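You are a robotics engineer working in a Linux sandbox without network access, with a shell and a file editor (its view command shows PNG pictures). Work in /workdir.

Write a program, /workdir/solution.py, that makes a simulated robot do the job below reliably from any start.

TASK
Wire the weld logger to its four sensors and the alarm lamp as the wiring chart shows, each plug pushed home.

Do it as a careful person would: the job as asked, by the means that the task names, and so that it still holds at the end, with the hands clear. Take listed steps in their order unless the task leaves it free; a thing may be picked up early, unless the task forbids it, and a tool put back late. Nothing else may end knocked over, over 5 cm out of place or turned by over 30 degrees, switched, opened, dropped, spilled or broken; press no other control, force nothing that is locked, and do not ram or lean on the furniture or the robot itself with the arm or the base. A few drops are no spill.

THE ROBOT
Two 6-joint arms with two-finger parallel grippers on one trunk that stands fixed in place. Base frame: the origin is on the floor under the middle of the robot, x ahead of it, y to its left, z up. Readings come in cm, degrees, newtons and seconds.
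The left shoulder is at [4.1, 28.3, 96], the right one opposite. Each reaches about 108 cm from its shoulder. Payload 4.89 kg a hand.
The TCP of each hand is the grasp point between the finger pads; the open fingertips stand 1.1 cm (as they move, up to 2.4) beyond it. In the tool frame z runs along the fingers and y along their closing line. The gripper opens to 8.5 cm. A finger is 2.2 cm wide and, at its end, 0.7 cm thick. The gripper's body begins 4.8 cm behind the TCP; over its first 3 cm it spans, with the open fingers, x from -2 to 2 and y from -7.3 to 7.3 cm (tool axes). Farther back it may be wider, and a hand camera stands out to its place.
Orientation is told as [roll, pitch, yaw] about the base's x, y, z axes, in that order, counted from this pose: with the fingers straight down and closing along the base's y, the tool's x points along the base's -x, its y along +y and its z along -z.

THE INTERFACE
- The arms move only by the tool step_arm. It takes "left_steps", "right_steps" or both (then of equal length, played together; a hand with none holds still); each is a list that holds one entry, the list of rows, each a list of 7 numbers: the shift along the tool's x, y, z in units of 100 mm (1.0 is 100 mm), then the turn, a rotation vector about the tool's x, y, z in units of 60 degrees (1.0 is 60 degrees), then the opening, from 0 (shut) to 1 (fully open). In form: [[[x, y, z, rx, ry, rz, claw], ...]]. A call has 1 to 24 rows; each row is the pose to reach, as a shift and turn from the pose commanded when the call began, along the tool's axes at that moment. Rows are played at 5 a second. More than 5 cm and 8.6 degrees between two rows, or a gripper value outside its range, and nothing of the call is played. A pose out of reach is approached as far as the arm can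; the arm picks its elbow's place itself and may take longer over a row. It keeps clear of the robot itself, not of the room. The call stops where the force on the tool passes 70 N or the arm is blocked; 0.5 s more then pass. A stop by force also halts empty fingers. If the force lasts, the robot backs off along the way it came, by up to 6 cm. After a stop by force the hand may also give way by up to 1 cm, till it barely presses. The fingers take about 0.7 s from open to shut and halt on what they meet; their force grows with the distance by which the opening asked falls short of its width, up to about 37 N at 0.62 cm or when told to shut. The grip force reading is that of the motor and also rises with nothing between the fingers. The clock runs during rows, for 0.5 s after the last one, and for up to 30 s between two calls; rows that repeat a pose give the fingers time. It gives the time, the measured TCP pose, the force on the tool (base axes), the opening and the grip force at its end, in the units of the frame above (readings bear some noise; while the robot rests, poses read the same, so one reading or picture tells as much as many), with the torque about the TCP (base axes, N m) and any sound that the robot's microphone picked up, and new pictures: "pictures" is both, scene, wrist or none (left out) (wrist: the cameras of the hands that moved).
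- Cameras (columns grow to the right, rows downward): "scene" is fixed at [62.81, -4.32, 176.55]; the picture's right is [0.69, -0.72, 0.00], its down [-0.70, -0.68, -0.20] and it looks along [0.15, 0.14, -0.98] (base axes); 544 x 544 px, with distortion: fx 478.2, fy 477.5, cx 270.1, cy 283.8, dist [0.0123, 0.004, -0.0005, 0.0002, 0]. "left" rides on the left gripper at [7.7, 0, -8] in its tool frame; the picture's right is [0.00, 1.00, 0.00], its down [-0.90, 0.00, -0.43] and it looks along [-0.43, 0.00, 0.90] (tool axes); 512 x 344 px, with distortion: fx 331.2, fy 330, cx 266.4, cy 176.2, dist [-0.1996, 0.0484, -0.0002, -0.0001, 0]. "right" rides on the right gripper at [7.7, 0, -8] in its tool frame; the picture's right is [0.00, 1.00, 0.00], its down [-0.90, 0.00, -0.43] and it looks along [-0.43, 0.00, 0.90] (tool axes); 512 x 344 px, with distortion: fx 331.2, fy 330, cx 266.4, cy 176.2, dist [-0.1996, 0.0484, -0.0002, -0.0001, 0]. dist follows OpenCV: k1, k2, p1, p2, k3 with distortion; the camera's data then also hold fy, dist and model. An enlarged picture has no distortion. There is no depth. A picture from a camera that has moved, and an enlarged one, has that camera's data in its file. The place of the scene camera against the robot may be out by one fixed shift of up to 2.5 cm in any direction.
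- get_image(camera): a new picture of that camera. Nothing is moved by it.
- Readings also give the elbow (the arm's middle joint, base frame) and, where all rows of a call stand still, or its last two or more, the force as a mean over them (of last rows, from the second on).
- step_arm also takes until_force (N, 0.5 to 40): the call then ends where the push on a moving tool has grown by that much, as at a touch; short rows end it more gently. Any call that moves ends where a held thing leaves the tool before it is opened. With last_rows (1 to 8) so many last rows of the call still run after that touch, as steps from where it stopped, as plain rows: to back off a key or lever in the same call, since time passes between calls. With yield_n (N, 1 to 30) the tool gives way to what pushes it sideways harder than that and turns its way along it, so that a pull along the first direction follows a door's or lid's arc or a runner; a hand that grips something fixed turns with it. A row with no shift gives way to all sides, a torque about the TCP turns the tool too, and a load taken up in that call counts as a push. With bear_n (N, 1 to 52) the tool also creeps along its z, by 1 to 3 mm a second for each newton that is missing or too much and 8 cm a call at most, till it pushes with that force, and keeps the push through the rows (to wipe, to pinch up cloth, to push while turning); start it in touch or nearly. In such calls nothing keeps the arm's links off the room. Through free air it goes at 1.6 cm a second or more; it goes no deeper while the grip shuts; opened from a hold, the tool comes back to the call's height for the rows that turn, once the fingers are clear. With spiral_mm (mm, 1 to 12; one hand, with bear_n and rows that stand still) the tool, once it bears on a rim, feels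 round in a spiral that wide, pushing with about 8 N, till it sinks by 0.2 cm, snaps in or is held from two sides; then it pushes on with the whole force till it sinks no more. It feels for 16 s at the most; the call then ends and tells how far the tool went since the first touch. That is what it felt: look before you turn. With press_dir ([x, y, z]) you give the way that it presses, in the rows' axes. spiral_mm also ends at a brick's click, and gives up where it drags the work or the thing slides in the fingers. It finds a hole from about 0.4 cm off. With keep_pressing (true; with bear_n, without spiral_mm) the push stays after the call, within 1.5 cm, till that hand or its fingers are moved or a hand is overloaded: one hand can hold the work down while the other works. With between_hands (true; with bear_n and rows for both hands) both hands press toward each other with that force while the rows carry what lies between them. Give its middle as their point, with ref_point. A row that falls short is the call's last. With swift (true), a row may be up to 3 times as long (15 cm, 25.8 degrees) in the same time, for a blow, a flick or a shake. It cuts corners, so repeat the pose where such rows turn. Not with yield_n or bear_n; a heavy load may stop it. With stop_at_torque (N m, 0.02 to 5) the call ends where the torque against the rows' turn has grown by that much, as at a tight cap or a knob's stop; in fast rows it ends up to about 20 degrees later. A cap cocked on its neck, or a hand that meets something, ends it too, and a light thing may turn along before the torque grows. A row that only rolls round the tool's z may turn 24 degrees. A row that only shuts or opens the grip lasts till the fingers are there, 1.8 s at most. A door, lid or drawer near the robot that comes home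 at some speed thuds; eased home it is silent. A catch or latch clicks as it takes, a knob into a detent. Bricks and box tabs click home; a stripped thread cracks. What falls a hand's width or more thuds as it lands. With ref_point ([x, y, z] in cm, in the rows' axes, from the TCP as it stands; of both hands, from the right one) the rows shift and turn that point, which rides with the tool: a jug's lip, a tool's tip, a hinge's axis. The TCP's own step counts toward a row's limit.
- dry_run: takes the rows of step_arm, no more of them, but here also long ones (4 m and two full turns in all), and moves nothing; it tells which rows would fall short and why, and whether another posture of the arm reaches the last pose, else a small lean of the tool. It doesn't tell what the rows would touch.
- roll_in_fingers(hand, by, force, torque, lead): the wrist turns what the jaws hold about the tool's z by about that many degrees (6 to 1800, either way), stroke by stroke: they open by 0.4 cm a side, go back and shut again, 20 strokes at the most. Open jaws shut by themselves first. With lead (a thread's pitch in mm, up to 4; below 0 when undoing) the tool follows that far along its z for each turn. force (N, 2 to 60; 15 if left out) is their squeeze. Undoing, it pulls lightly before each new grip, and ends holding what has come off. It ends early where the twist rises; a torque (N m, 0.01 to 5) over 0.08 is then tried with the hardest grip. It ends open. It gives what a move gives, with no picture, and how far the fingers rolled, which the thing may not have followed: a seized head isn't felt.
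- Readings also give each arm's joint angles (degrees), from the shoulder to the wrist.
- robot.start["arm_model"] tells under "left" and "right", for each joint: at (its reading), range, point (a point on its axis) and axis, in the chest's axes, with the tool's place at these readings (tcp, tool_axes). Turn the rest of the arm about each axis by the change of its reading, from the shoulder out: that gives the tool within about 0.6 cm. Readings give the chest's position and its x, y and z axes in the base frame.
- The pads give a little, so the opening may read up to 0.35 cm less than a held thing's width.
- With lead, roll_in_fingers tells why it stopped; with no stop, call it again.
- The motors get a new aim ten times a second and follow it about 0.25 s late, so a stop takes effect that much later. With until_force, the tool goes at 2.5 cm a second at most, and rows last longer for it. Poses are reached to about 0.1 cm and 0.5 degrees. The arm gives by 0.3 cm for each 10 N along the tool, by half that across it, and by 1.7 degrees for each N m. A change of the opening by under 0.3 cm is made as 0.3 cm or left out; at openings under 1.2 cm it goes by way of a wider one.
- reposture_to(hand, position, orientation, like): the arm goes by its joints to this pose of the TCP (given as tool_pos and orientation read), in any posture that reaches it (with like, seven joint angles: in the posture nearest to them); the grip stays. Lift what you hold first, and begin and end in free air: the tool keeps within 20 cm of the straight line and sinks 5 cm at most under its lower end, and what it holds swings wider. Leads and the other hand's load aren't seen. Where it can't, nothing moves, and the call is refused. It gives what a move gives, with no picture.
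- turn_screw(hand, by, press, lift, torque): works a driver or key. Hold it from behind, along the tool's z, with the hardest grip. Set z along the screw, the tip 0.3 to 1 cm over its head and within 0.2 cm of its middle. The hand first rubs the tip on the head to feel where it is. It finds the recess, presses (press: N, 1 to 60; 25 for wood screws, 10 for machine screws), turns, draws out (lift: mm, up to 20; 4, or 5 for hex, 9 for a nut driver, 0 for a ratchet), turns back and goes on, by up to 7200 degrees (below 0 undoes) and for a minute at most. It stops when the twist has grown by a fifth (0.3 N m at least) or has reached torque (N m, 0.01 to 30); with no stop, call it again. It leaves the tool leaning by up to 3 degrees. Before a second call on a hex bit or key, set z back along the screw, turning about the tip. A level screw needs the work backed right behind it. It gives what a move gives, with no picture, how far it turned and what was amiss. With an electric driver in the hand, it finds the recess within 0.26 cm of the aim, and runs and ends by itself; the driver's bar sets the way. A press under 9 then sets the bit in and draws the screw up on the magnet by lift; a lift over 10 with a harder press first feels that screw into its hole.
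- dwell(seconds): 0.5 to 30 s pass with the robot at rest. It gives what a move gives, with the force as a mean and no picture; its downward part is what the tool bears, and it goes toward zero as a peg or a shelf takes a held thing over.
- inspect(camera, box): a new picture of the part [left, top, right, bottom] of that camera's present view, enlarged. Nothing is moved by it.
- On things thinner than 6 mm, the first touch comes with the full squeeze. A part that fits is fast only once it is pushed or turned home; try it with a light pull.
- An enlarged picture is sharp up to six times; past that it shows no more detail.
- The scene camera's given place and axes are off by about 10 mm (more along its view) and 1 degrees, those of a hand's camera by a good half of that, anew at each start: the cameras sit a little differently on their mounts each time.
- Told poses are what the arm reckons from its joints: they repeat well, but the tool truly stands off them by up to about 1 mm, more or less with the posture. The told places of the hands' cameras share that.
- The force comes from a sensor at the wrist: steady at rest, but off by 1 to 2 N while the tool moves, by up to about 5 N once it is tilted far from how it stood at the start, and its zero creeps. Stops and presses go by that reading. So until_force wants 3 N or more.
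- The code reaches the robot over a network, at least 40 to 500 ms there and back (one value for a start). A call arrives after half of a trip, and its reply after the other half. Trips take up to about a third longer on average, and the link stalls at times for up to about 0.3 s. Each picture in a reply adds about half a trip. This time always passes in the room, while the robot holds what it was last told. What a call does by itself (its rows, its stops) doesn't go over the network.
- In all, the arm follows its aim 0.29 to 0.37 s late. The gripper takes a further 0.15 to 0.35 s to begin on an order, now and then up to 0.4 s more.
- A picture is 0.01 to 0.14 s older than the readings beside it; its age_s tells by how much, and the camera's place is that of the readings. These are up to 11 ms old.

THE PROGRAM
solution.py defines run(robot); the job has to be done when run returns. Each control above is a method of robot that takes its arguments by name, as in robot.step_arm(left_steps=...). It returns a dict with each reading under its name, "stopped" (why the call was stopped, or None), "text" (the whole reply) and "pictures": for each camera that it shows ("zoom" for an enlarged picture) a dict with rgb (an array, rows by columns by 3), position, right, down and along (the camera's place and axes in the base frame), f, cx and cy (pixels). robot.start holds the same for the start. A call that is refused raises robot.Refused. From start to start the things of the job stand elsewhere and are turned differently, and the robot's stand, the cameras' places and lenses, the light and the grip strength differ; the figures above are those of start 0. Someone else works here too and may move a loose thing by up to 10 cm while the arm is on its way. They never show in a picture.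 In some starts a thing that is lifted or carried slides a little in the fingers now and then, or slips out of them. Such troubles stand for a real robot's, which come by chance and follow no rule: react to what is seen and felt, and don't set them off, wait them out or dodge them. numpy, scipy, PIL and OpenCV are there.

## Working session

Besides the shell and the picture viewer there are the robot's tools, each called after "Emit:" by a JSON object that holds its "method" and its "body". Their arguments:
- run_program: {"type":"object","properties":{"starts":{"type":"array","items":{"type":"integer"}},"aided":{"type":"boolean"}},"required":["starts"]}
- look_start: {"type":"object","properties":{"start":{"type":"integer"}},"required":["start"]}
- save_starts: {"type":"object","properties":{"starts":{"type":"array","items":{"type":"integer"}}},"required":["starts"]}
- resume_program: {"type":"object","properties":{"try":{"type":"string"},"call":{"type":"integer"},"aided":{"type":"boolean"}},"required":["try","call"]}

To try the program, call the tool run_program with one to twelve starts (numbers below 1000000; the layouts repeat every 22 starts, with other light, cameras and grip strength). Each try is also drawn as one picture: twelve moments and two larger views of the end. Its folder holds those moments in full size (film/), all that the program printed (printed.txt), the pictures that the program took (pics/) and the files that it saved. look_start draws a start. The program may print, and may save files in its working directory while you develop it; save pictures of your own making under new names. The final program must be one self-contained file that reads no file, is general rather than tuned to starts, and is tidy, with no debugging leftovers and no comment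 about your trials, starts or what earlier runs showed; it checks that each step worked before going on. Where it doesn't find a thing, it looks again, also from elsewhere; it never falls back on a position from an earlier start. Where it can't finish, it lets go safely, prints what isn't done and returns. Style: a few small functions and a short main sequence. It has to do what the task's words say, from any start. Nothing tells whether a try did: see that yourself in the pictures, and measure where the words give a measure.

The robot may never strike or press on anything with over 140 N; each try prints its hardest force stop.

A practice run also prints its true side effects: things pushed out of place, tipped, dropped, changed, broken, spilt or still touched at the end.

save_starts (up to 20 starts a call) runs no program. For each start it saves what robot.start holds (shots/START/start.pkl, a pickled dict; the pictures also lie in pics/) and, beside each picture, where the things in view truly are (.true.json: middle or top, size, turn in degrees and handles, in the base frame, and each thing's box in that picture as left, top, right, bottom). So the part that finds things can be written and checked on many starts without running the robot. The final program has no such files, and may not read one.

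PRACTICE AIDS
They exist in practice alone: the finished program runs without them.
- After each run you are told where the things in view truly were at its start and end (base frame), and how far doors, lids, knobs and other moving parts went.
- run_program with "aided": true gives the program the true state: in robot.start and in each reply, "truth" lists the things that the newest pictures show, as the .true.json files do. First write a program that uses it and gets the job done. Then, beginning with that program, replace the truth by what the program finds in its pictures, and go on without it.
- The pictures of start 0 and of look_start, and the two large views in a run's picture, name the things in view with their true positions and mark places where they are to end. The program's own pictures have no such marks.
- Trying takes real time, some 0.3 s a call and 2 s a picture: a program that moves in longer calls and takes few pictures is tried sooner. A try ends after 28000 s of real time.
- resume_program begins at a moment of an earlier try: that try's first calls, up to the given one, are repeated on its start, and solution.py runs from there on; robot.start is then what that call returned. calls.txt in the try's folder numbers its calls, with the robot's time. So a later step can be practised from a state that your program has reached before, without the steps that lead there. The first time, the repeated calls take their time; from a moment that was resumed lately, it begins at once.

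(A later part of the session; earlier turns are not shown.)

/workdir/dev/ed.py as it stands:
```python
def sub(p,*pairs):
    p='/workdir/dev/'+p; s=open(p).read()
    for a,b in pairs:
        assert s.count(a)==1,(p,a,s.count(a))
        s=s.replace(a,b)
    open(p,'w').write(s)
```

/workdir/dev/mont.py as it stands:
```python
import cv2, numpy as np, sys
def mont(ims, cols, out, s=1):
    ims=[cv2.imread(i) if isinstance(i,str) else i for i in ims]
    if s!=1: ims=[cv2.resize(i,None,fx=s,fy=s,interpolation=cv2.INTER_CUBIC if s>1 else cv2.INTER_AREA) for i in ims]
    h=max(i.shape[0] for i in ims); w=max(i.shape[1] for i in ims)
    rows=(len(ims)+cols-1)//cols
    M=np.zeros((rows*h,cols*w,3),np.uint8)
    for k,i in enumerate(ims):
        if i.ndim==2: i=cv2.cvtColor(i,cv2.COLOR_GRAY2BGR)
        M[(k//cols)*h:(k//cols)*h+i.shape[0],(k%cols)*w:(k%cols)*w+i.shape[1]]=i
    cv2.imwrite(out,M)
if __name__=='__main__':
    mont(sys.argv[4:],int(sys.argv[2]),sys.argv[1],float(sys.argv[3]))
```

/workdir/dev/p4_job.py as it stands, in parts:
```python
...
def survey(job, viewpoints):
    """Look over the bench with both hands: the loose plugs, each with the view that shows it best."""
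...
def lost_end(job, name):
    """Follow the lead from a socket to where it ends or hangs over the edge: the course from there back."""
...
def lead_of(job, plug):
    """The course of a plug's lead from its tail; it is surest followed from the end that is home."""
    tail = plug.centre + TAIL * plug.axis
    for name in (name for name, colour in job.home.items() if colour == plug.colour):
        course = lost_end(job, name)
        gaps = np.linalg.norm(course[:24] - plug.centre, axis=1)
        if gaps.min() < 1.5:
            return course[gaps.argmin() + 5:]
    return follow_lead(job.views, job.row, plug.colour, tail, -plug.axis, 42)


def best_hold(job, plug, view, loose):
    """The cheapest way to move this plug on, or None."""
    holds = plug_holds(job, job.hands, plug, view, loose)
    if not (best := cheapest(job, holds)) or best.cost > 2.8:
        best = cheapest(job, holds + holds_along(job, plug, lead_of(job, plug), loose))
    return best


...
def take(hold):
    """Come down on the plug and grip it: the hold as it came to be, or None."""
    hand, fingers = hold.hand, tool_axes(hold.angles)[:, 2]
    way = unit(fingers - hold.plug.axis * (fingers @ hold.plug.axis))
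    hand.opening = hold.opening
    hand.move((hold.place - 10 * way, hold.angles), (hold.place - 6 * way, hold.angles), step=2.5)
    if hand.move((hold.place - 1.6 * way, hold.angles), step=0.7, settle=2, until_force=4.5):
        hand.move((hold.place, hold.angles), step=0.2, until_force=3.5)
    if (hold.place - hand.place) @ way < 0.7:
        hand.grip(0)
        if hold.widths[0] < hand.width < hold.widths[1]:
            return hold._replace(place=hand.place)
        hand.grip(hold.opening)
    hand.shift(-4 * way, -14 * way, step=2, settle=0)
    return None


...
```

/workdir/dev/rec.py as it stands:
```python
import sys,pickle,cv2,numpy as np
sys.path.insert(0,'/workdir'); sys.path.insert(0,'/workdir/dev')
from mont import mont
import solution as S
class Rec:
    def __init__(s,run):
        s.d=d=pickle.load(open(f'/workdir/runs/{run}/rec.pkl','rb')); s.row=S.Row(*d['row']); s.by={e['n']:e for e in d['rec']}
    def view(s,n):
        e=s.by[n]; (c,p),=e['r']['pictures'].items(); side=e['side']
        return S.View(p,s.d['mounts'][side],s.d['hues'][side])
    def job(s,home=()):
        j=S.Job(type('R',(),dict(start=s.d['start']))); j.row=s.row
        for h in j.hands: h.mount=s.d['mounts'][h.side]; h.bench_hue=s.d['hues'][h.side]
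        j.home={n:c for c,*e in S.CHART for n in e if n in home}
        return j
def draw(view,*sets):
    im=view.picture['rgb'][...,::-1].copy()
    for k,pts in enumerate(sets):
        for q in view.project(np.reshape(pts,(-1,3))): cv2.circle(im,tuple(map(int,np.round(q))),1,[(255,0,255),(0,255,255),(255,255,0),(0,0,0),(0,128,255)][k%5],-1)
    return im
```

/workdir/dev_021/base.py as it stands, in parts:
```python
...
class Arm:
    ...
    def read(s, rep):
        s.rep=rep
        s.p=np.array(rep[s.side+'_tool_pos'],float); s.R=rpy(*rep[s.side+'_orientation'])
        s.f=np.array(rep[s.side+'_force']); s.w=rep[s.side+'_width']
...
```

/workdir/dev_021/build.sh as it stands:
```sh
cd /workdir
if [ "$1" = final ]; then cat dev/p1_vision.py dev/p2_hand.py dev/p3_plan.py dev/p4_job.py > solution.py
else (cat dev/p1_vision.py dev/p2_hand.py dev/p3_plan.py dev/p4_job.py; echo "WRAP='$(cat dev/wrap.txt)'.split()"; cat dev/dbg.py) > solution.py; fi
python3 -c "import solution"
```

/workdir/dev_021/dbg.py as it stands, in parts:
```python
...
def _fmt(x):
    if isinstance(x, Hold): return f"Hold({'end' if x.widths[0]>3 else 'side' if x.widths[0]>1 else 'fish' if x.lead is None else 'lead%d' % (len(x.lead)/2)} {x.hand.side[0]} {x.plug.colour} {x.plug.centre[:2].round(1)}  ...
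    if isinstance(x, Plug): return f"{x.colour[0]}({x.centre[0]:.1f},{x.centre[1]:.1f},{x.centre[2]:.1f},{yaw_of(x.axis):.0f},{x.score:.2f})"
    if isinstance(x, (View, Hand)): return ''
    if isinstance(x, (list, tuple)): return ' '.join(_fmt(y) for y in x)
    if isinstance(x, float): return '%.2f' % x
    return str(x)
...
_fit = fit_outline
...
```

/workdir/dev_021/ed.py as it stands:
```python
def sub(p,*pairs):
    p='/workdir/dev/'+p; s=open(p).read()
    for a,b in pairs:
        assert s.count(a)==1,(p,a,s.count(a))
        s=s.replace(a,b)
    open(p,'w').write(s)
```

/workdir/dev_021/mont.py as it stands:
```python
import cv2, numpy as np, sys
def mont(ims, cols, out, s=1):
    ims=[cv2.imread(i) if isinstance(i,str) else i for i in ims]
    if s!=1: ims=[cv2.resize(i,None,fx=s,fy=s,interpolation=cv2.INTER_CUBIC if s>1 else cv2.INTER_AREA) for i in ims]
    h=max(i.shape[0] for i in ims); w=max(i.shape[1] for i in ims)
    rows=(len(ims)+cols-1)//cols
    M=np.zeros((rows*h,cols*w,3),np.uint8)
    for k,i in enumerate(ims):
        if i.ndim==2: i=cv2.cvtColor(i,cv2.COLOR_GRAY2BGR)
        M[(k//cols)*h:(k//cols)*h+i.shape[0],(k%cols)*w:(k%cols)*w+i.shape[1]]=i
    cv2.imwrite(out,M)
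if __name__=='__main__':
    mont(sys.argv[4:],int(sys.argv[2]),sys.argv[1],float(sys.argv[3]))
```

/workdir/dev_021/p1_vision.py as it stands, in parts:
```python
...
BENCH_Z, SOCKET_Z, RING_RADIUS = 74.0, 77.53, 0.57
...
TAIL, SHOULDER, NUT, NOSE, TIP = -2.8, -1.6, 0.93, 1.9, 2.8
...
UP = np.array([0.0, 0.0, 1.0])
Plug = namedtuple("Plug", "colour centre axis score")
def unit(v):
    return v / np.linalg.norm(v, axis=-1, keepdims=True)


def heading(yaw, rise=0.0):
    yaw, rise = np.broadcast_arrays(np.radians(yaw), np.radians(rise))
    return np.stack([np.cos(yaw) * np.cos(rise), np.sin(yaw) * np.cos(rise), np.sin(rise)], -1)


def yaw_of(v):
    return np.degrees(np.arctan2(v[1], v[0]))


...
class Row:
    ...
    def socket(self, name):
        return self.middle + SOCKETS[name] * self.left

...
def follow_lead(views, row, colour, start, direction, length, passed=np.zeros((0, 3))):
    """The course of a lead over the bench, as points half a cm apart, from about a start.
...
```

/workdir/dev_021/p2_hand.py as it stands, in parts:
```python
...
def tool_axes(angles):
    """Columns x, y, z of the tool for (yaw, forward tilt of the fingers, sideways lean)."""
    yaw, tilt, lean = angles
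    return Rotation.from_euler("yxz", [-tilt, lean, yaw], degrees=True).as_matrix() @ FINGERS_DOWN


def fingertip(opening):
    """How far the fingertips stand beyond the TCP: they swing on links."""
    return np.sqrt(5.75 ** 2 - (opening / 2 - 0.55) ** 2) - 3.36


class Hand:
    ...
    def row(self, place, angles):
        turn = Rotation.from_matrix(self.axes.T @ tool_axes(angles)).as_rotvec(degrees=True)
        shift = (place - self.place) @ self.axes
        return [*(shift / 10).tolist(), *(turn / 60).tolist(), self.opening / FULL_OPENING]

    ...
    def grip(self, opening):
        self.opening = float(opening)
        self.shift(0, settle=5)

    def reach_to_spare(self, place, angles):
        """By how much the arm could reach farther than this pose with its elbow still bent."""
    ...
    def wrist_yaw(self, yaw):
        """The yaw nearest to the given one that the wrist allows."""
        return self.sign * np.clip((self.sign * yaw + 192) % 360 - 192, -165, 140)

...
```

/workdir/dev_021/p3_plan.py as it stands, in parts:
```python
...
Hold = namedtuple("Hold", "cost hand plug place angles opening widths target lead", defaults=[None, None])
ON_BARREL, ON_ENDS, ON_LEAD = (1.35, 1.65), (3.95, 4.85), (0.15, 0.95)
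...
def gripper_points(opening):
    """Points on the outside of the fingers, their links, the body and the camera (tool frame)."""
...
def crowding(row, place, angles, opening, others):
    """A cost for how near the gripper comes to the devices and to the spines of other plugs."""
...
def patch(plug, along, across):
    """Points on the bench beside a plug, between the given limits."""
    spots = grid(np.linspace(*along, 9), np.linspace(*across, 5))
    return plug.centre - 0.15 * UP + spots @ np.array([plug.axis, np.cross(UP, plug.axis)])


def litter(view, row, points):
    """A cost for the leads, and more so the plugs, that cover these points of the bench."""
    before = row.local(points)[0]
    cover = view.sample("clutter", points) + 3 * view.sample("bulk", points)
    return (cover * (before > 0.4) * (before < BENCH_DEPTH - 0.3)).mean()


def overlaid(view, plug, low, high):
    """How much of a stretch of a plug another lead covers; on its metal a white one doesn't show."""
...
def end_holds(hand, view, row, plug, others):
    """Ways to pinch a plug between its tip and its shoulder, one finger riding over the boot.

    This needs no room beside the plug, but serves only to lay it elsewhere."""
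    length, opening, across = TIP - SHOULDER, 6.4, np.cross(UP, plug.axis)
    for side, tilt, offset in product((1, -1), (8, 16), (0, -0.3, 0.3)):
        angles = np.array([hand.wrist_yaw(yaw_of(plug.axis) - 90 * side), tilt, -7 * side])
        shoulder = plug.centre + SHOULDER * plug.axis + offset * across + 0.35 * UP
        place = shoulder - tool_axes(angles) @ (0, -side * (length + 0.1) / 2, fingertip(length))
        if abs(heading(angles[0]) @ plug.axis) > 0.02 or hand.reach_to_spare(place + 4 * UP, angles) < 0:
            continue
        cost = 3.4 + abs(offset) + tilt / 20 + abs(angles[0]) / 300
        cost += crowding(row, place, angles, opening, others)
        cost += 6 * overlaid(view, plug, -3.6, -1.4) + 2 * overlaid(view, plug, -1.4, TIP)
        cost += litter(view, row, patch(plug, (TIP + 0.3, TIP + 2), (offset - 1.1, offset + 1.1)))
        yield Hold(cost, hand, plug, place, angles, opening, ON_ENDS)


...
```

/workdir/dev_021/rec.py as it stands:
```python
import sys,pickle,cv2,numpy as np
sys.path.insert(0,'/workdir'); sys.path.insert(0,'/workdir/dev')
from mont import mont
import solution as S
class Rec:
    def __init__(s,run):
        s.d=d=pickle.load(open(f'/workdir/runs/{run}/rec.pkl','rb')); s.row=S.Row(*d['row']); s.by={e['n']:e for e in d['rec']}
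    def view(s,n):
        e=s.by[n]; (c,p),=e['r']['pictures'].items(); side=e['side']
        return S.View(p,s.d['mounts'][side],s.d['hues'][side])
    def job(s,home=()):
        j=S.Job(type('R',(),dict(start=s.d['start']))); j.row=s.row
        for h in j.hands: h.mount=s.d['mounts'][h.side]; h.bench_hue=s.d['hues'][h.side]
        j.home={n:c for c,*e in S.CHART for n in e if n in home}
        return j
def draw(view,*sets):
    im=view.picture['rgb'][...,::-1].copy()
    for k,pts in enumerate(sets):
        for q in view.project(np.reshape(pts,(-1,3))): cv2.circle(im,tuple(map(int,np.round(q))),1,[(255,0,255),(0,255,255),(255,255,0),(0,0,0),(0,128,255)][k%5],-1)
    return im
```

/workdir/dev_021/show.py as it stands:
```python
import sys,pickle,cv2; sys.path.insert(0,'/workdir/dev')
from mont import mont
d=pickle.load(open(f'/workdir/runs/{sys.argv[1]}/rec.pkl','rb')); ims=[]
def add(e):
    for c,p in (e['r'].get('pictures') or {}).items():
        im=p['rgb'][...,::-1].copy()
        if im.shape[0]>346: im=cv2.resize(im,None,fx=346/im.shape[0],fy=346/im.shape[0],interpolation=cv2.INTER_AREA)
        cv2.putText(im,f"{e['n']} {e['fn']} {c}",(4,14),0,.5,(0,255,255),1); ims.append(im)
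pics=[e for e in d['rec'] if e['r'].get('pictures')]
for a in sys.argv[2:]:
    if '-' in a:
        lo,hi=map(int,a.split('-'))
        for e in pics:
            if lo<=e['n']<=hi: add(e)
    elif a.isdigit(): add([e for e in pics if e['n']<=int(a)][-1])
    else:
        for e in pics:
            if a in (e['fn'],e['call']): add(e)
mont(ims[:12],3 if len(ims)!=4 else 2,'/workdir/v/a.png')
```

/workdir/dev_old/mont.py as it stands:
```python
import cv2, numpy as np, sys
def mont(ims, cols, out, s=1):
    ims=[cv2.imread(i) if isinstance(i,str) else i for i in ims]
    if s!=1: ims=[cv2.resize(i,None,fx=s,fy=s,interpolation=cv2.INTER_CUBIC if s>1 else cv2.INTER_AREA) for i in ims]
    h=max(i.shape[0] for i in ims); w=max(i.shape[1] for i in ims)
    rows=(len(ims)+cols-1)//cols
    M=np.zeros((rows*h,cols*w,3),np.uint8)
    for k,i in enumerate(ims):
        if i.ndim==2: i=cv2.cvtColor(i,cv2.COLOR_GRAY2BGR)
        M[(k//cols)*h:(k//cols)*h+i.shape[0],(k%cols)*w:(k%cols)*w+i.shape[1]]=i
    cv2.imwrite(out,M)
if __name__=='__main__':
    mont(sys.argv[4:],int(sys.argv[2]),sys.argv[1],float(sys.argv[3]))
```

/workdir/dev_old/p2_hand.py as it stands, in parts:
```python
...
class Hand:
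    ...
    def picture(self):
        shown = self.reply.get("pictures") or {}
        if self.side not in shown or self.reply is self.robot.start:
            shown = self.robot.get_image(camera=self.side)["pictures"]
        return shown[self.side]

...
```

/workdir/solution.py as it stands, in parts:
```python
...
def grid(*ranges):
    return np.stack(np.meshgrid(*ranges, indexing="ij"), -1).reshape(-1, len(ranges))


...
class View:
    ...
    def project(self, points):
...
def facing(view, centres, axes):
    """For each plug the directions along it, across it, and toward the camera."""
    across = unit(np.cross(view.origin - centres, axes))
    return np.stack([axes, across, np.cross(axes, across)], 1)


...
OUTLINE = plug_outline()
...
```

Emit:
{"method": "resume_program", "body": {"try": "021_start44", "call": 23}}

```text
start 44: the program ran to its end; ended at 821 s after 321 calls; force stops 0; side effects: none; picture: runs/022_start44/film.png
truly, at the start (base frame, cm): red lead middle [69.3, 17.2, 74.3]; red plug middle [68.7, 0.6, 74.7], turned 17.0 degrees; red plug middle [72.6, 1.0, 74.7], turned 18.0 degrees; blue lead middle [73.8, 30.1, 74.4]; blue plug middle [69.0, 14.4, 74.7], turned 164.0 degrees; blue plug middle [73.6, 13.2, 74.8], turned -151.0 degrees; green lead middle [76.8, 19.2, 74.4]; green plug middle [78.6, 2.6, 74.7], turned -172.0 degrees; green plug middle [82.4, 3.6, 74.7], turned -169.0 degrees; yellow lead middle [66.8, -25.2, 74.3]; yellow plug middle [66.3, -8.6, 74.7], turned 5.0 degrees; yellow plug middle [70.3, -9.0, 74.7], turned 59.0 degrees; white lead middle [81.6, -33.9, 74.3]; white plug middle [78.9, -17.5, 74.7], turned 37.0 degrees; white plug middle [82.9, -17.4, 74.7], turned 18.0 degrees
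truly, at the end (base frame, cm): red lead middle [69.5, 19.7, 74.3]; red plug middle [68.5, 2.5, 74.8], turned 125.0 degrees; red plug middle [73.6, 4.2, 74.7], turned 174.0 degrees; blue lead middle [73.9, 30.5, 74.4]; blue plug middle [70.0, 14.8, 74.8], turned 153.0 degrees; blue plug middle [74.1, 13.6, 74.8], turned -3.0 degrees; green lead middle [76.4, 16.8, 74.4]; green plug middle [77.0, 0.1, 74.8], turned -175.0 degrees; green plug middle [79.4, 0.7, 74.8], turned -178.0 degrees; yellow lead middle [66.9, -24.3, 74.3]; yellow plug middle [58.5, -7.4, 74.8], turned 155.0 degrees; yellow plug middle [81.1, -11.0, 74.8], turned -18.0 degrees; white lead middle [81.7, -34.0, 74.3]; white plug middle [79.2, -17.7, 74.8], turned 166.0 degrees; white plug middle [82.9, -17.4, 74.8], turned 47.0 degrees; wiring chart middle [116.4, 4.3, 91.4], turned -84.0 degrees
home 0 calls 321
```

```bash
cd /workdir; cat runs/022_start44/out.txt; grep -c . runs/022_start44/log.txt; grep "stop=" runs/022_start44/log.txt | grep -v "changed by" | cut -c1-160
```

```text
t16 r0.1 o0 l7 b z0 0.13 z 0.39 f 6 w 4.40 4.40 ok
t16 r0.1 o0.55 l7 r z0 -0.00 z 0.30 f 7 w 4.44 4.44 ok
t16 r0.22 o0 l7 y z0 -0.03 z 0.23 f 4 w 4.40 4.40 ok
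t16 r0.22 o0.55 l7 y z0 -0.06 z 0.17 f 4 w 4.49 4.49 ok
t16 r0.35 o0 l7 r z0 0.05 z 0.10 f 2 w 4.40 4.40 ok
t16 r0.35 o0.55 l7 r z0 0.00 z 0.10 f 3 w 4.40 4.40 ok
t16 r0.48 o0 l7 w z0 0.05 z 0.49 f 8 w 3.28 3.43 FAIL
t16 r0.48 o0.55 l7 y z0 0.01 z 0.37 f 2 w 3.48 3.48 FAIL
t24 r0.1 o0 l7 r z0 -0.01 z 0.32 f 6 w 4.40 4.40 ok
t24 r0.1 o0.55 l7 b z0 0.09 z 0.35 f 7 w 4.40 4.40 ok
t24 r0.22 o0 l7 b z0 0.02 z 0.26 f 6 w 4.40 4.40 ok
t24 r0.22 o0.55 l7 b z0 -0.01 z 0.12 f 4 w 4.49 4.49 ok
t24 r0.35 o0 l7 y z0 0.05 z 0.12 f 2 w 4.40 4.40 ok
t24 r0.35 o0.55 l7 r z0 -0.02 z 0.11 f 3 w 4.40 4.40 ok
t24 r0.48 o0 l7 r z0 -0.02 z 0.01 f 1 w 4.40 4.40 ok
t24 r0.48 o0.55 l7 r z0 -0.02 z 0.01 f 1 w 4.40 4.40 ok
t32 r0.1 o0 l7 w z0 0.15 z 0.39 f 8 w 4.40 4.40 ok
t32 r0.1 o0.55 l7 r z0 0.01 z 0.19 f 4 w 4.49 4.49 ok
t32 r0.22 o0 l7 g z0 0.02 z 0.25 f 6 w 4.40 4.40 ok
t32 r0.22 o0.55 l7 g z0 0.03 z 0.15 f 3 w 4.40 4.40 ok
t32 r0.35 o0 l7 b z0 0.01 z 0.31 f 3 w 3.52 3.37 FAIL
t32 r0.35 o0.55 l7 b z0 0.02 z 0.29 f 3 w 3.48 3.48 FAIL
t32 r0.48 o0 l7 y z0 0.02 z 0.13 f 2 w 3.61 3.61 FAIL
t32 r0.48 o0.55 l7 r z0 0.04 z 0.26 f 5 w 3.48 3.43 FAIL
t8 r0.1 o0 l7 g z0 -0.04 z 0.27 f 5 w 4.44 4.44 ok
t8 r0.1 o0.55 l7 b z0 0.01 z 0.35 f 8 w 4.40 4.40 ok
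t8 r0.22 o0 l7 b z0 0.01 z 0.25 f 5 w 4.40 4.40 ok
t8 r0.22 o0.55 l7 y z0 -0.01 z 0.26 f 6 w 4.40 4.40 ok
t8 r0.35 o0 l7 y z0 0.02 z 0.16 f 2 w 4.40 4.40 ok
t8 r0.35 o0.55 l7 b z0 0.06 z 0.12 f 3 w 4.40 4.40 ok
t8 r0.48 o0 l7 r z0 0.00 z 0.01 f 0 w 4.40 4.40 ok
26
   [81]  step_arm stop=row 4 (right hand): the held thing left the tool; the commanded  [] p=[78.26, -16.54, 79.42] f=[0.2, -0.3, -0.6] w=3.43
   [152]  step_arm stop=row 6 (left hand): the held thing left the tool; the commanded p [] p=[72.18, 12.84, 76.89] f=[1.7, -0.9, 2.7] w=3.52
   [162]  step_arm stop=row 4 (right hand): the held thing left the tool; the commanded  [] p=[68.95, -7.24, 76.82] f=[0.6, -0.9, 1.9] w=3.61
   [239]  step_arm stop=row 4 (right hand): the held thing left the tool; the commanded  [] p=[70.58, -7.05, 77.5] f=[-0.3, 0.0, 1.6] w=3.48
   [308]  step_arm stop=row 6 (left hand): the held thing left the tool; the commanded p [] p=[68.52, 13.47, 77.16] f=[0.7, 0.4, 2.6] w=3.48
```

```bash
cd /workdir/dev; python3 - <<'E'
from ed import sub
s=open('p3_plan.py').read()
a=s.index("    length, opening, across = TIP - SHOULDER"); b=s.index("        yield Hold(cost, hand, plug, place, angles, opening, ON_ENDS)")
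s=s[:a]+'''    length, opening, across = TIP - SHOULDER, 6.4, np.cross(UP, plug.axis)
    for side, tilt, offset in product((1, -1), (8, 18, 28), (0, -0.45, 0.45)):
        angles = np.array([hand.wrist_yaw(yaw_of(plug.axis) - 90 * side), tilt, -7 * side])
        axes, shoulder = tool_axes(angles), (offset, -side * (length + 0.1) / 2, fingertip(length) + 0.17)
        place = plug.centre + SHOULDER * plug.axis - axes @ shoulder
        if (abs(heading(angles[0]) @ plug.axis) > 0.02 or hand.reach_to_spare(place + 4 * UP, angles) < 0
                or place[2] + (gripper_points(length) @ axes[2]).min() < BENCH_Z - 0.2):
            continue
        cost = 3 + abs(offset) + tilt / 40 + abs(angles[0]) / 300 + crowding(row, place, angles, opening, others)
        cost += 6 * overlaid(view, plug, -3.6, -1.4) + 2 * overlaid(view, plug, -1.4, TIP)
        cost += litter(view, row, patch(plug, (TIP + 0.3, TIP + 2), (-1.1, 1.1)))
'''+s[b:]
s=s.replace("length, opening, across = TIP - SHOULDER, 6.4, np.cross(UP, plug.axis)","length, opening = TIP - SHOULDER, 6.4")
open('p3_plan.py','w').write(s)
sub('p4_job.py',("""        hand.grip(0)
        if hold.widths[0] < hand.width""","""        hand.grip(3.45 if hold.widths == ON_ENDS else 0)
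        if hold.widths[0] < hand.width"""))
E
sh build.sh; cat > t_x.py <<'E'
from t_choose import *
r=Rec('021_start37'); home=set(S.SOCKETS)-{'A'}; ims=[]
for ns in ([231,232],[244,245]):
    job=r.job(home); s=survey(r,job,ns); p=s[0][0]
    c=S.lost_end(job,'GAS FLOW'); f=S.follow_lead(job.views,job.row,p.colour,p.centre+S.TAIL*p.axis,-p.axis,42)
    print(len(c)/2,len(f)/2,len(S.lead_of(job,p))/2,S._fmt(S.best_hold(job,p,s[0][1],[p])))
    ims+=[cv2.resize(draw(job.views[0],x)[60:280,100:400],None,fx=2,fy=2) for x in (c,f)]
mont(ims,2,'/workdir/v/a.png')
E
python3 t_x.py; for a in 021_start37:26: 020_start84:26: 019_start27:26: 019_start24:26:; do python3 t_rank.py ${a%%:*} ${a#*:} | sed 's/np.float64//g' | grep -E "end|=>" | cut -c1-110; done
```

```text
29.0 36.0 36.0 Hold(end l green [83.8 -4.2] sc0.57 ang[-21.  18.   7.] w6.4 s0.9 z76.53 -> None c4.0)
29.0 36.0 36.0 Hold(end l green [83.8 -4.2] sc0.59 ang[-22.  18.   7.] w6.4 s0.9 z76.53 -> None c4.0)
   Hold(end l green [83.4 -4. ] sc0.58 ang[-20.  18.   7.] w6.4 s0.9 z76.66 -> None c3.5) risk 8.5 {'GA': (10.
  => Hold(end l green [83.4 -4. ] sc0.58 ang[-20.  18.   7.] w6.4 s0.9 z76.66 -> None c3.5)
   Hold(end r white [ 84.6 -20.3] sc0.75 ang[-8. 18. -7.] w6.4 s0.9 z76.53 -> None c3.9) risk 8.7 {'AL': (0.0)
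  => Hold(end r white [ 84.6 -20.3] sc0.75 ang[-8. 18. -7.] w6.4 s0.9 z76.53 -> None c3.9)
   Hold(end l green [83.2 19.6] sc0.60 ang[-36.  18.   7.] w6.4 s0.9 z76.53 -> None c4.0) risk 8.5 {'GA': (12.
  => Hold(side l red [61.8 17.8] sc0.66 ang[-110.    4.    7.] w2.2 s-0.4 z76.67 -> CURRENT c1.0)
   Hold(end r white [ 83.  -19.2] sc0.76 ang[36. 18. -7.] w6.4 s0.9 z76.53 -> None c4.0) risk 8.4 {'AL': (1.7)
  => Hold(side l red [61.  12.2] sc0.66 ang[-84.   4.   7.] w2.2 s0.2 z76.67 -> CURRENT c1.2)
```

View /workdir/v/a.png

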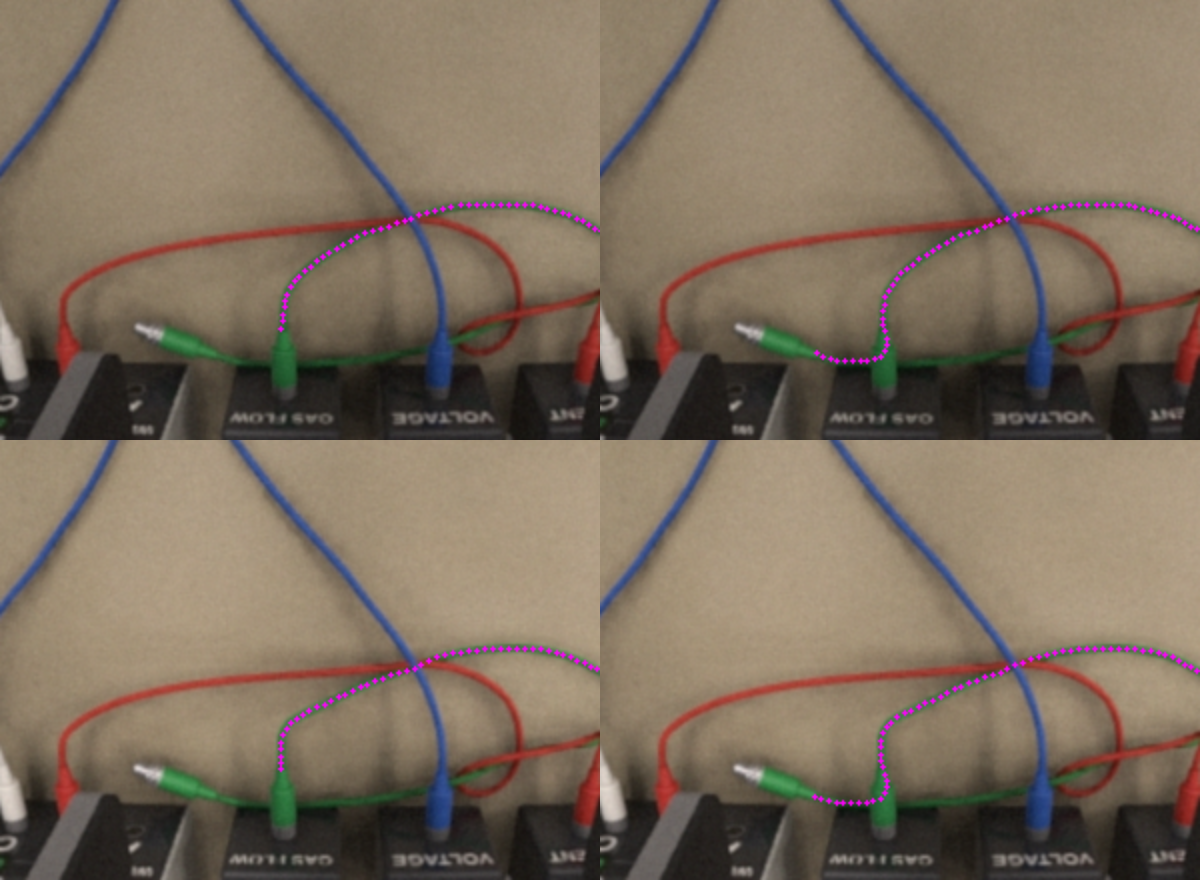

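```bash
cd /workdir/dev; python3 - <<'E'
from ed import sub
sub('p4_job.py',
 ("""    tail = plug.centre + TAIL * plug.axis
    for name in (name""","""    course = np.zeros((0, 3))
    for name in (name"""),
 ("    return follow_lead(job.views, job.row, plug.colour, tail, -plug.axis, 42)",
  "    tail = plug.centre + TAIL * plug.axis\n    return follow_lead(job.views, job.row, plug.colour, tail, -plug.axis, 42, passed=course[-50:])"))
E
sh build.sh; cd ..; python3 dev/show.py 021_start35 61-70 141-153 ; sed -n '/^\[56 /,/^\[7[0-2] /p;/^\[136 /,/^\[15[3-6] /p' runs/021_start35/log.txt | cut -c1-220
```

```text
[56 t130] look_at_plug: Hold(side r white [80.7 -7.2] sc0.84 ang[88.  4. -7.] w2.2 s-0.4 z76.67 -> ALARM c1.1)
[60 t142] take: Hold(side r white [80.7 -7.2] sc0.84 ang[88.  4. -7.] w2.2 s-0.4 z76.67 -> ALARM c1.1)
[61 t155] carry: True
   outline tip [ 0.85  0.1  -0.62] rise 3.5 sc 0.50
   [64] plug_in step_arm stop=row 17 (right hand): the force on the tool changed by as much as [] p=[82.87, -26.43, 80.29] f=[-3.7, -0.4, 0.1] w=1.48
   outline tip [-0.01  0.14  0.  ] rise -0.5 sc 0.47
   [67] plug_in step_arm stop=row 15 (right hand): the force on the tool changed by as much as [] p=[82.85, -26.4, 80.3] f=[-2.0, 0.1, -0.1] w=1.48
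   outline tip [-0.83  0.07  0.74] rise -3.6 sc 0.62
   [70] plug_in step_arm stop=row 18 (right hand): the force on the tool changed by as much as ['heard: snap'] p=[83.72, -26.52, 79.5] f=[-2.2, -0.4, 2.0] w=1.48
[70 t176] plug_in: True
[136 t360] look_at_plug: Hold(side l blue [64.6 13.7] sc0.81 ang[-85.  12.   0.] w2.7 s-1.2 z76.55 -> VOLTAGE c0.5)
[140 t372] take: Hold(side l blue [64.6 13.7] sc0.81 ang[-85.  12.   0.] w2.7 s-1.1 z76.58 -> VOLTAGE c0.5)
[141 t385] carry: True
   outline tip [-0.62 -0.07  0.31] rise -3.4 sc 0.54
   [144] plug_in step_arm stop=row 7 (left hand): the force on the tool changed by as much as w [] p=[81.92, 27.53, 78.82] f=[-2.4, -0.8, -0.2] w=1.48
   outline tip [1.4  0.14 0.1 ] rise 21.9 sc 0.56
   [147] plug_in step_arm stop=row 18 (left hand): the force on the tool changed by as much as  [] p=[82.94, 27.52, 80.35] f=[-2.9, 0.2, -1.3] w=1.48
   outline tip [-0.1   0.11 -0.27] rise -6.9 sc 0.52
   [150] plug_in step_arm stop=row 17 (left hand): the force on the tool changed by as much as  [] p=[82.8, 27.52, 80.2] f=[-2.8, -0.2, -0.2] w=1.48
   outline tip [-0.45  0.1  -0.11] rise -10.8 sc 0.51
   [153] plug_in step_arm stop=row 19 (left hand): the force on the tool changed by as much as  ['heard: snap'] p=[83.05, 27.51, 79.46] f=[-1.1, -0.5, -1.5] w=1.48
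[153 t412] plug_in: True
```

View /workdir/v/a.png

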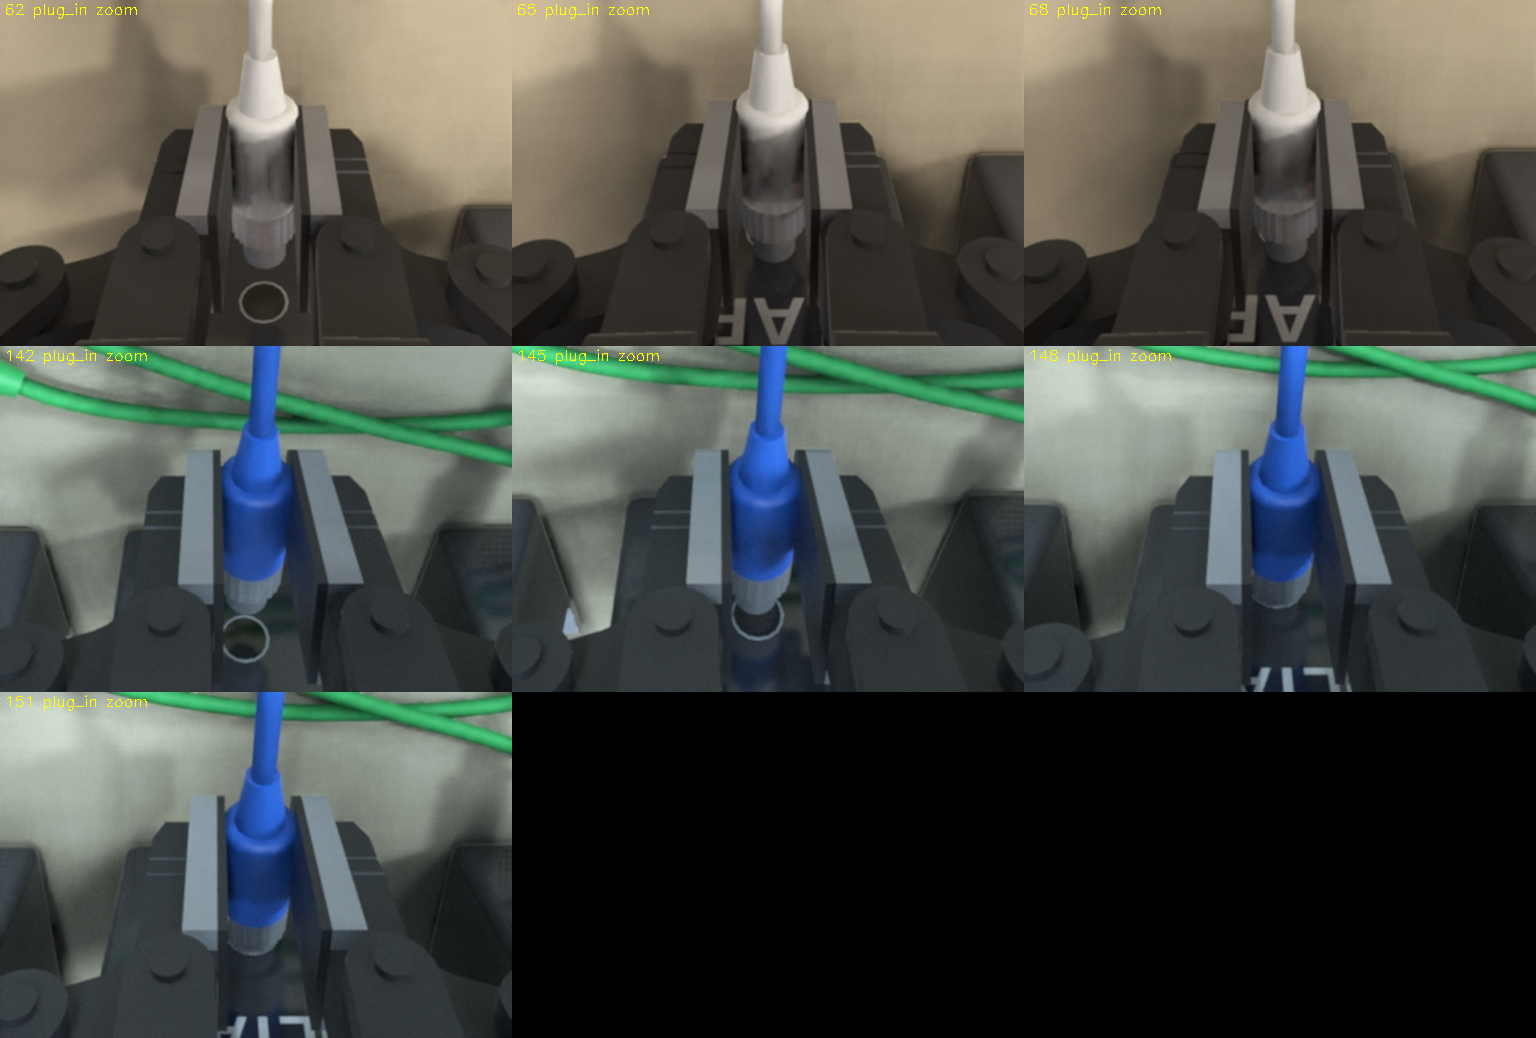

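```bash
cd /workdir/dev; cat > t_hand.py <<'E'
from rec import *
import glob,re
data=[]
for f in sorted(sum((glob.glob(f'/workdir/runs/{p}*/log.txt') for p in ('014','018','019','020','021')),[])):
    run=f.split('/')[3]; L=open(f).read().splitlines()
    if 'find_row' not in L[0]: continue
    r=Rec(run)
    for l in L:
        m=re.search(r'^\[(\d+) .*take: Hold\(side (\w) (\w+) .* -> (.*) c',l)
        if not m or m[4]=='None': continue
        n=int(m[1])+1
        while r.by[n]['fn']=='carry': n+=1
        if r.by[n]['fn']!='plug_in': continue
        side='left' if m[2]=='l' else 'right'; first=n; pushes=0; snap=False
        while r.by[n]['fn']=='plug_in':
            e=r.by[n]
            if e['opts'].get('until_force'): pushes+=1; snap='snap' in e['r']['text']
            n+=1
        st=r.by[first-1]['r']; axes=S.Rotation.from_euler('xyz',st[side+'_orientation'],degrees=True).as_matrix()@S.FINGERS_DOWN
        data.append(dict(name=f'{run[:3]}{run[9:]}:{first}',view=r.view(first),axes=axes,pushes=pushes,snap=snap,socket=r.row.socket(m[4]),
                         guess=S.Plug(m[3],r.row.socket(m[4])-4.5*r.row.inward,r.row.inward,0)))
pickle.dump(data,open('/tmp/hand.pkl','wb')); print(len(data))
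E
python3 t_hand.py; cat > t_hand2.py <<'E'
from rec import *
data=pickle.load(open('/tmp/hand.pkl','rb')); out=[]
def fit(d,spans,counts):
    g=d['guess']; v=d['view']; sight=S.unit(g.centre-v.origin); ac=d['axes'][:,1]
    s=S._fit(v,g,np.array([np.cross(sight,ac),sight,ac]),spans,counts)
    off=s.centre+S.TIP*s.axis-g.centre-S.TIP*g.axis; rise=np.degrees(np.arcsin(s.axis[2]))
    return s,off,rise,(s.centre-g.centre)@sight
for d in data:
    s,off,rise,dep=fit(d,(1.6,1.5,0.15,24),(33,11,3,13))
    if abs(off[2])>.25 or abs(rise)>4 or np.linalg.norm(off)>.7 or d['pushes']!=1:
        s2,o2,r2,_=fit(d,(0.5,0.2,0.15,3),(11,3,3,3))
        print(f"{d['name']:10} {d['guess'].colour[0]} n{d['pushes']} {'ok' if d['snap'] else 'NO'} | x{off[0]:5.2f} z{off[2]:5.2f} r{rise:4.0f} d{dep:5.2f} s{s.score:.2f} | x{o2[0]:5.2f} z{o2[2]:5.2f} r{r2:3.0f} s{s2.score:.2f}")
    else: out.append((off[0],off[2],rise,dep,s.score))
print(len(out),np.mean(out,0),np.std(out,0),np.percentile(np.array(out)[:,4],[1,5,50]))
E
time python3 t_hand2.py
```

```text
331
01433:62   w n1 ok | x-0.02 z 0.38 r   5 d-0.08 s0.68 | x-0.09 z 0.41 r  5 s0.67
01433:122  y n1 NO | x 0.16 z-0.27 r   5 d 0.45 s0.48 | x 0.05 z-0.44 r -1 s0.48
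01433:190  b n1 ok | x-0.81 z 0.26 r  -9 d-1.03 s0.52 | x 0.06 z-0.03 r -1 s0.69
0144:64    w n1 ok | x 0.27 z-0.28 r   1 d 0.42 s0.57 | x-0.10 z-0.08 r -0 s0.65
0144:182   b n1 ok | x 0.05 z-0.28 r   0 d 0.20 s0.66 | x 0.06 z-0.28 r  0 s0.66
0144:197   b n1 ok | x-0.19 z-0.10 r  -9 d-0.34 s0.66 | x 0.22 z-0.32 r -7 s0.60
01838:159  g n1 ok | x-0.10 z-0.39 r   2 d 0.26 s0.75 | x-0.11 z-0.39 r  2 s0.75
01838:213  w n1 ok | x 0.25 z-0.45 r  -9 d 0.23 s0.62 | x 0.43 z-0.44 r -7 s0.59
01838:228  w n1 ok | x 0.30 z 0.25 r   5 d 0.25 s0.71 | x 0.27 z 0.27 r  5 s0.71
01838:243  b n1 ok | x-0.02 z 0.16 r   4 d 0.02 s0.75 | x-0.02 z 0.16 r  4 s0.75
01838:324  g n1 ok | x-0.04 z-0.25 r  -8 d-0.08 s0.65 | x 0.18 z-0.36 r -6 s0.62
01841:144  r n1 ok | x 0.32 z-1.02 r   5 d 1.02 s0.54 | x-0.18 z-0.72 r -1 s0.54
01841:259  g n1 NO | x-0.38 z-1.43 r -28 d 0.04 s0.52 | x 0.61 z-0.13 r -5 s0.45
01841:278  w n1 ok | x 0.78 z-0.24 r   0 d 0.75 s0.67 | x 0.42 z-0.04 r -1 s0.65
01842:86   w n1 ok | x-0.07 z-0.23 r -11 d-0.20 s0.62 | x 0.21 z-0.26 r -7 s0.55
01855:94   y n1 NO | x-0.82 z-0.45 r -14 d-0.72 s0.54 | x-0.03 z-0.06 r -1 s0.65
01855:171  g n1 ok | x-0.04 z-0.25 r  -7 d-0.07 s0.61 | x 0.21 z-0.36 r -6 s0.59
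01923:62   w n1 ok | x 0.44 z-0.27 r   1 d 0.53 s0.59 | x-0.00 z-0.01 r -1 s0.66
01923:236  g n1 ok | x 0.23 z 0.35 r   7 d 0.16 s0.76 | x 0.14 z 0.38 r  6 s0.75
01924:240  b n1 ok | x 0.59 z-0.33 r   2 d 0.72 s0.60 | x 0.21 z-0.14 r -1 s0.68
01924:274  b n1 ok | x-0.16 z 1.14 r  13 d-0.36 s0.65 | x-0.13 z 0.80 r  5 s0.50
01925:34   r n1 ok | x 0.56 z 0.60 r  25 d 1.00 s0.57 | x 0.03 z 0.01 r -1 s0.83
01925:174  g n1 ok | x 0.07 z 0.20 r   4 d 0.07 s0.80 | x 0.05 z 0.21 r  4 s0.80
01925:261  b n1 ok | x 0.36 z 0.32 r   6 d 0.28 s0.69 | x 0.31 z 0.34 r  6 s0.69
01929:233  w n1 ok | x-0.81 z 0.08 r -13 d-1.02 s0.61 | x 0.42 z-0.40 r -7 s0.65
01930:66   w n1 ok | x 0.46 z-0.42 r   3 d 0.72 s0.48 | x-0.12 z-0.05 r  1 s0.61
01930:199  y n1 ok | x-0.23 z-0.21 r -12 d-0.36 s0.70 | x 0.21 z-0.32 r -7 s0.55
02077:168  g n1 ok | x 0.70 z-0.42 r  -4 d 0.71 s0.55 | x 0.28 z-0.17 r -4 s0.55
02084:144  w n1 ok | x 0.31 z-0.28 r   0 d 0.42 s0.71 | x 0.16 z-0.22 r -1 s0.74
02084:189  r n1 ok | x-0.06 z 0.31 r   4 d-0.12 s0.72 | x 0.11 z 0.25 r  5 s0.73
02086:149  w n1 ok | x 0.29 z-0.26 r   1 d 0.42 s0.66 | x-0.04 z-0.07 r  0 s0.69
02131:34   r n1 ok | x-0.62 z 0.17 r  -4 d-0.72 s0.56 | x-0.01 z-0.13 r -2 s0.70
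02131:139  y n1 NO | x 0.88 z-0.33 r   4 d 1.02 s0.49 | x 0.15 z-0.00 r -1 s0.53
02131:204  r n1 ok | x 0.32 z-0.30 r  -0 d 0.42 s0.65 | x 0.20 z-0.25 r -1 s0.65
02132:34   y n1 ok | x 0.45 z 0.53 r  11 d 0.41 s0.73 | x 0.15 z 0.56 r  7 s0.60
02132:50   w n1 ok | x-0.69 z 0.44 r -23 d-1.46 s0.44 | x 0.13 z-0.03 r -1 s0.72
02132:128  w n2 ok | x-0.06 z-0.74 r -10 d 0.16 s0.55 | x 0.09 z 0.03 r -0 s0.68
02134:49   w n1 ok | x 0.28 z-0.37 r   1 d 0.48 s0.65 | x-0.01 z-0.23 r -1 s0.64
02134:202  r n1 ok | x-0.40 z 0.72 r  12 d-0.33 s0.74 | x-0.43 z 0.51 r  7 s0.58
02135:62   w n3 ok | x 0.03 z-0.04 r  -1 d 0.03 s0.59 | x 0.04 z-0.04 r -1 s0.59
02135:142  b n4 ok | x-0.67 z 0.26 r  -3 d-0.79 s0.54 | x 0.02 z-0.11 r -2 s0.56
02137:126  w n1 ok | x 0.35 z-0.27 r   1 d 0.46 s0.55 | x-0.05 z 0.01 r -1 s0.59
02139:190  w n4 ok | x-0.00 z 0.31 r  -8 d-0.42 s0.51 | x 0.30 z 0.16 r -4 s0.54
02139:230  g n1 ok | x 0.72 z-3.16 r -25 d 1.98 s0.53 | x 0.21 z-0.10 r -5 s0.63
02143:225  r n1 ok | x 0.41 z-0.12 r   4 d 0.53 s0.67 | x 0.33 z-0.08 r  4 s0.67
02144:178  g n1 ok | x 0.06 z-0.16 r  -7 d-0.05 s0.72 | x 0.15 z-0.21 r -6 s0.71
02144:233  b n1 ok | x-0.04 z 0.43 r   2 d-0.23 s0.71 | x-0.02 z 0.42 r  3 s0.71
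02148:90   w n1 ok | x 0.56 z-0.32 r   3 d 0.72 s0.56 | x-0.05 z-0.05 r -1 s0.67
02148:156  r n1 ok | x-0.00 z-0.24 r -10 d-0.12 s0.63 | x 0.46 z-0.42 r -7 s0.58
02148:258  y n1 ok | x-0.07 z-0.64 r   0 d 0.37 s0.66 | x-0.32 z-0.50 r -1 s0.65
02199:155  y n1 ok | x-0.04 z 0.33 r   7 d-0.03 s0.70 | x-0.06 z 0.35 r  6 s0.70
02199:187  r n1 NO | x-1.23 z-0.84 r -20 d-0.94 s0.47 | x-0.43 z-0.02 r -3 s0.40
02199:220  r n1 ok | x-0.05 z-0.48 r  -0 d 0.23 s0.67 | x-0.08 z-0.47 r -0 s0.67
278 [ 0.04 -0.07 -0.13  0.08  0.7 ] [0.17 0.09 1.29 0.18 0.05] [0.57 0.61 0.7 ]
real	1m28.172s
user	1m25.930s
sys	0m6.217s
```

```bash
cd /workdir/dev; cat > t_hand3.py <<'E'
from rec import *
from solution import unit,heading,yaw_of,grid,facing,OUTLINE,Plug
import time
data=pickle.load(open('/tmp/hand.pkl','rb'))
def outline_score(view, centres, axes, blur):
    width = blur * view.focal[0] / np.linalg.norm(centres[0] - view.origin)
    pixels = view.project(centres[:, None, None] + OUTLINE @ facing(view, centres, axes)[:, None])
    normals = unit(np.gradient(pixels, axis=2))[..., ::-1] * (1, -1) * width
    if blur not in view.layers: view.layers[blur] = cv2.GaussianBlur(np.log(view.picture["rgb"] + np.float32(15)), (0, 0), 0.7 * width)
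    inner, outer = (cv2.remap(view.layers[blur], np.float32(pixels + k * normals).reshape(len(centres), -1, 2), None,
                              cv2.INTER_LINEAR, borderMode=cv2.BORDER_REPLICATE) for k in (-1, 1))
    return np.sqrt(np.linalg.norm(inner - outer, axis=2)).mean(1)
def beam(view, guess, directions, spans, counts, keep=8, blurs=(0.06,0.04,0.04,0.025,0.025,0.025), shrink=0.65):
    poses = grid(*(np.linspace(-span, span, count) for span, count in zip(spans, counts)))
    steps = grid(*[(-1, 0, 1)] * 4) * 2 * np.array(spans) / counts
    for blur in blurs:
        centres, axes = guess.centre + poses[:, :3] @ directions, heading(yaw_of(guess.axis), poses[:, 3])
        score = outline_score(view, centres, axes, blur)
        best = score.reshape(keep, -1).argmax(1) + np.arange(keep) * (len(score) // keep) if len(score)==81*keep else np.argsort(-score)[:keep]
        steps = steps * shrink
        poses = (poses[best, None] + steps).reshape(-1, 4)
    k = score.argmax()
    return Plug(guess.colour, centres[k], axes[k], score[k])
def beam2(view, guess, directions, spans, counts, keep=24, blurs=(0.06,0.04,0.04,0.025,0.025,0.025), shrink=0.65):
    poses = grid(*(np.linspace(-span, span, count) for span, count in zip(spans, counts)))
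    steps = grid(*[(-1, 0, 1)] * 4) * 2 * np.array(spans) / counts
    for stage, blur in enumerate(blurs, 1):
        centres, axes = guess.centre + poses[:, :3] @ directions, heading(yaw_of(guess.axis), poses[:, 3])
        score = outline_score(view, centres, axes, blur)
        order = np.argsort(-score)
        poses = (poses[order[:keep], None] + steps * shrink ** stage).reshape(-1, 4)
    k = order[0]
    return Plug(guess.colour, centres[k], axes[k], score[k])
W=(1.6,1.5,0.15,24)
V={'old':lambda *a:S._fit(*a,W,(33,11,3,13)),
   'beam16':lambda *a:beam(*a,W,(33,11,3,13),16),
   'b2_60':lambda *a:beam2(*a,W,(33,11,3,13),60),
   'b2_fine':lambda *a:beam2(*a,W,(41,9,5,13),40,(0.05,0.035,0.025,0.025,0.025),0.6),
}
res={k:[] for k in V}; tm={k:0 for k in V}
for d in data:
    g=d['guess']; v=d['view']; sight=S.unit(g.centre-v.origin); ac=d['axes'][:,1]
    for k,f in V.items():
        v.layers={}; t=time.time(); s=f(v,g,np.array([np.cross(sight,ac),sight,ac])); tm[k]+=time.time()-t
        off=s.centre+S.TIP*s.axis-g.centre-S.TIP*g.axis
        res[k].append((s.score,off[0],off[2],np.degrees(np.arcsin(s.axis[2]))))
    v.layers={}
res={k:np.array(x) for k,x in res.items()}; best=np.max([x[:,0] for x in res.values()],0)
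for k,x in res.items(): print(k,'mean %.3f'%x[:,0].mean(),'short',(x[:,0]<best-.02).sum(),(x[:,0]<best-.05).sum(),'corr',((abs(x[:,2])>.25)|(abs(x[:,3])>4)).sum(),'t %.2f'%(tm[k]/len(data)))
pickle.dump(res,open('/tmp/hand_res.pkl','wb'))
E
time python3 t_hand3.py
```

```text
old mean 0.684 short 48 18 corr 51 t 0.25
beam16 mean 0.692 short 2 0 corr 35 t 0.25
b2_60 mean 0.694 short 0 0 corr 34 t 0.46
b2_fine mean 0.694 short 2 1 corr 34 t 0.52
real	8m12.408s
user	7m42.852s
sys	0m52.313s
```

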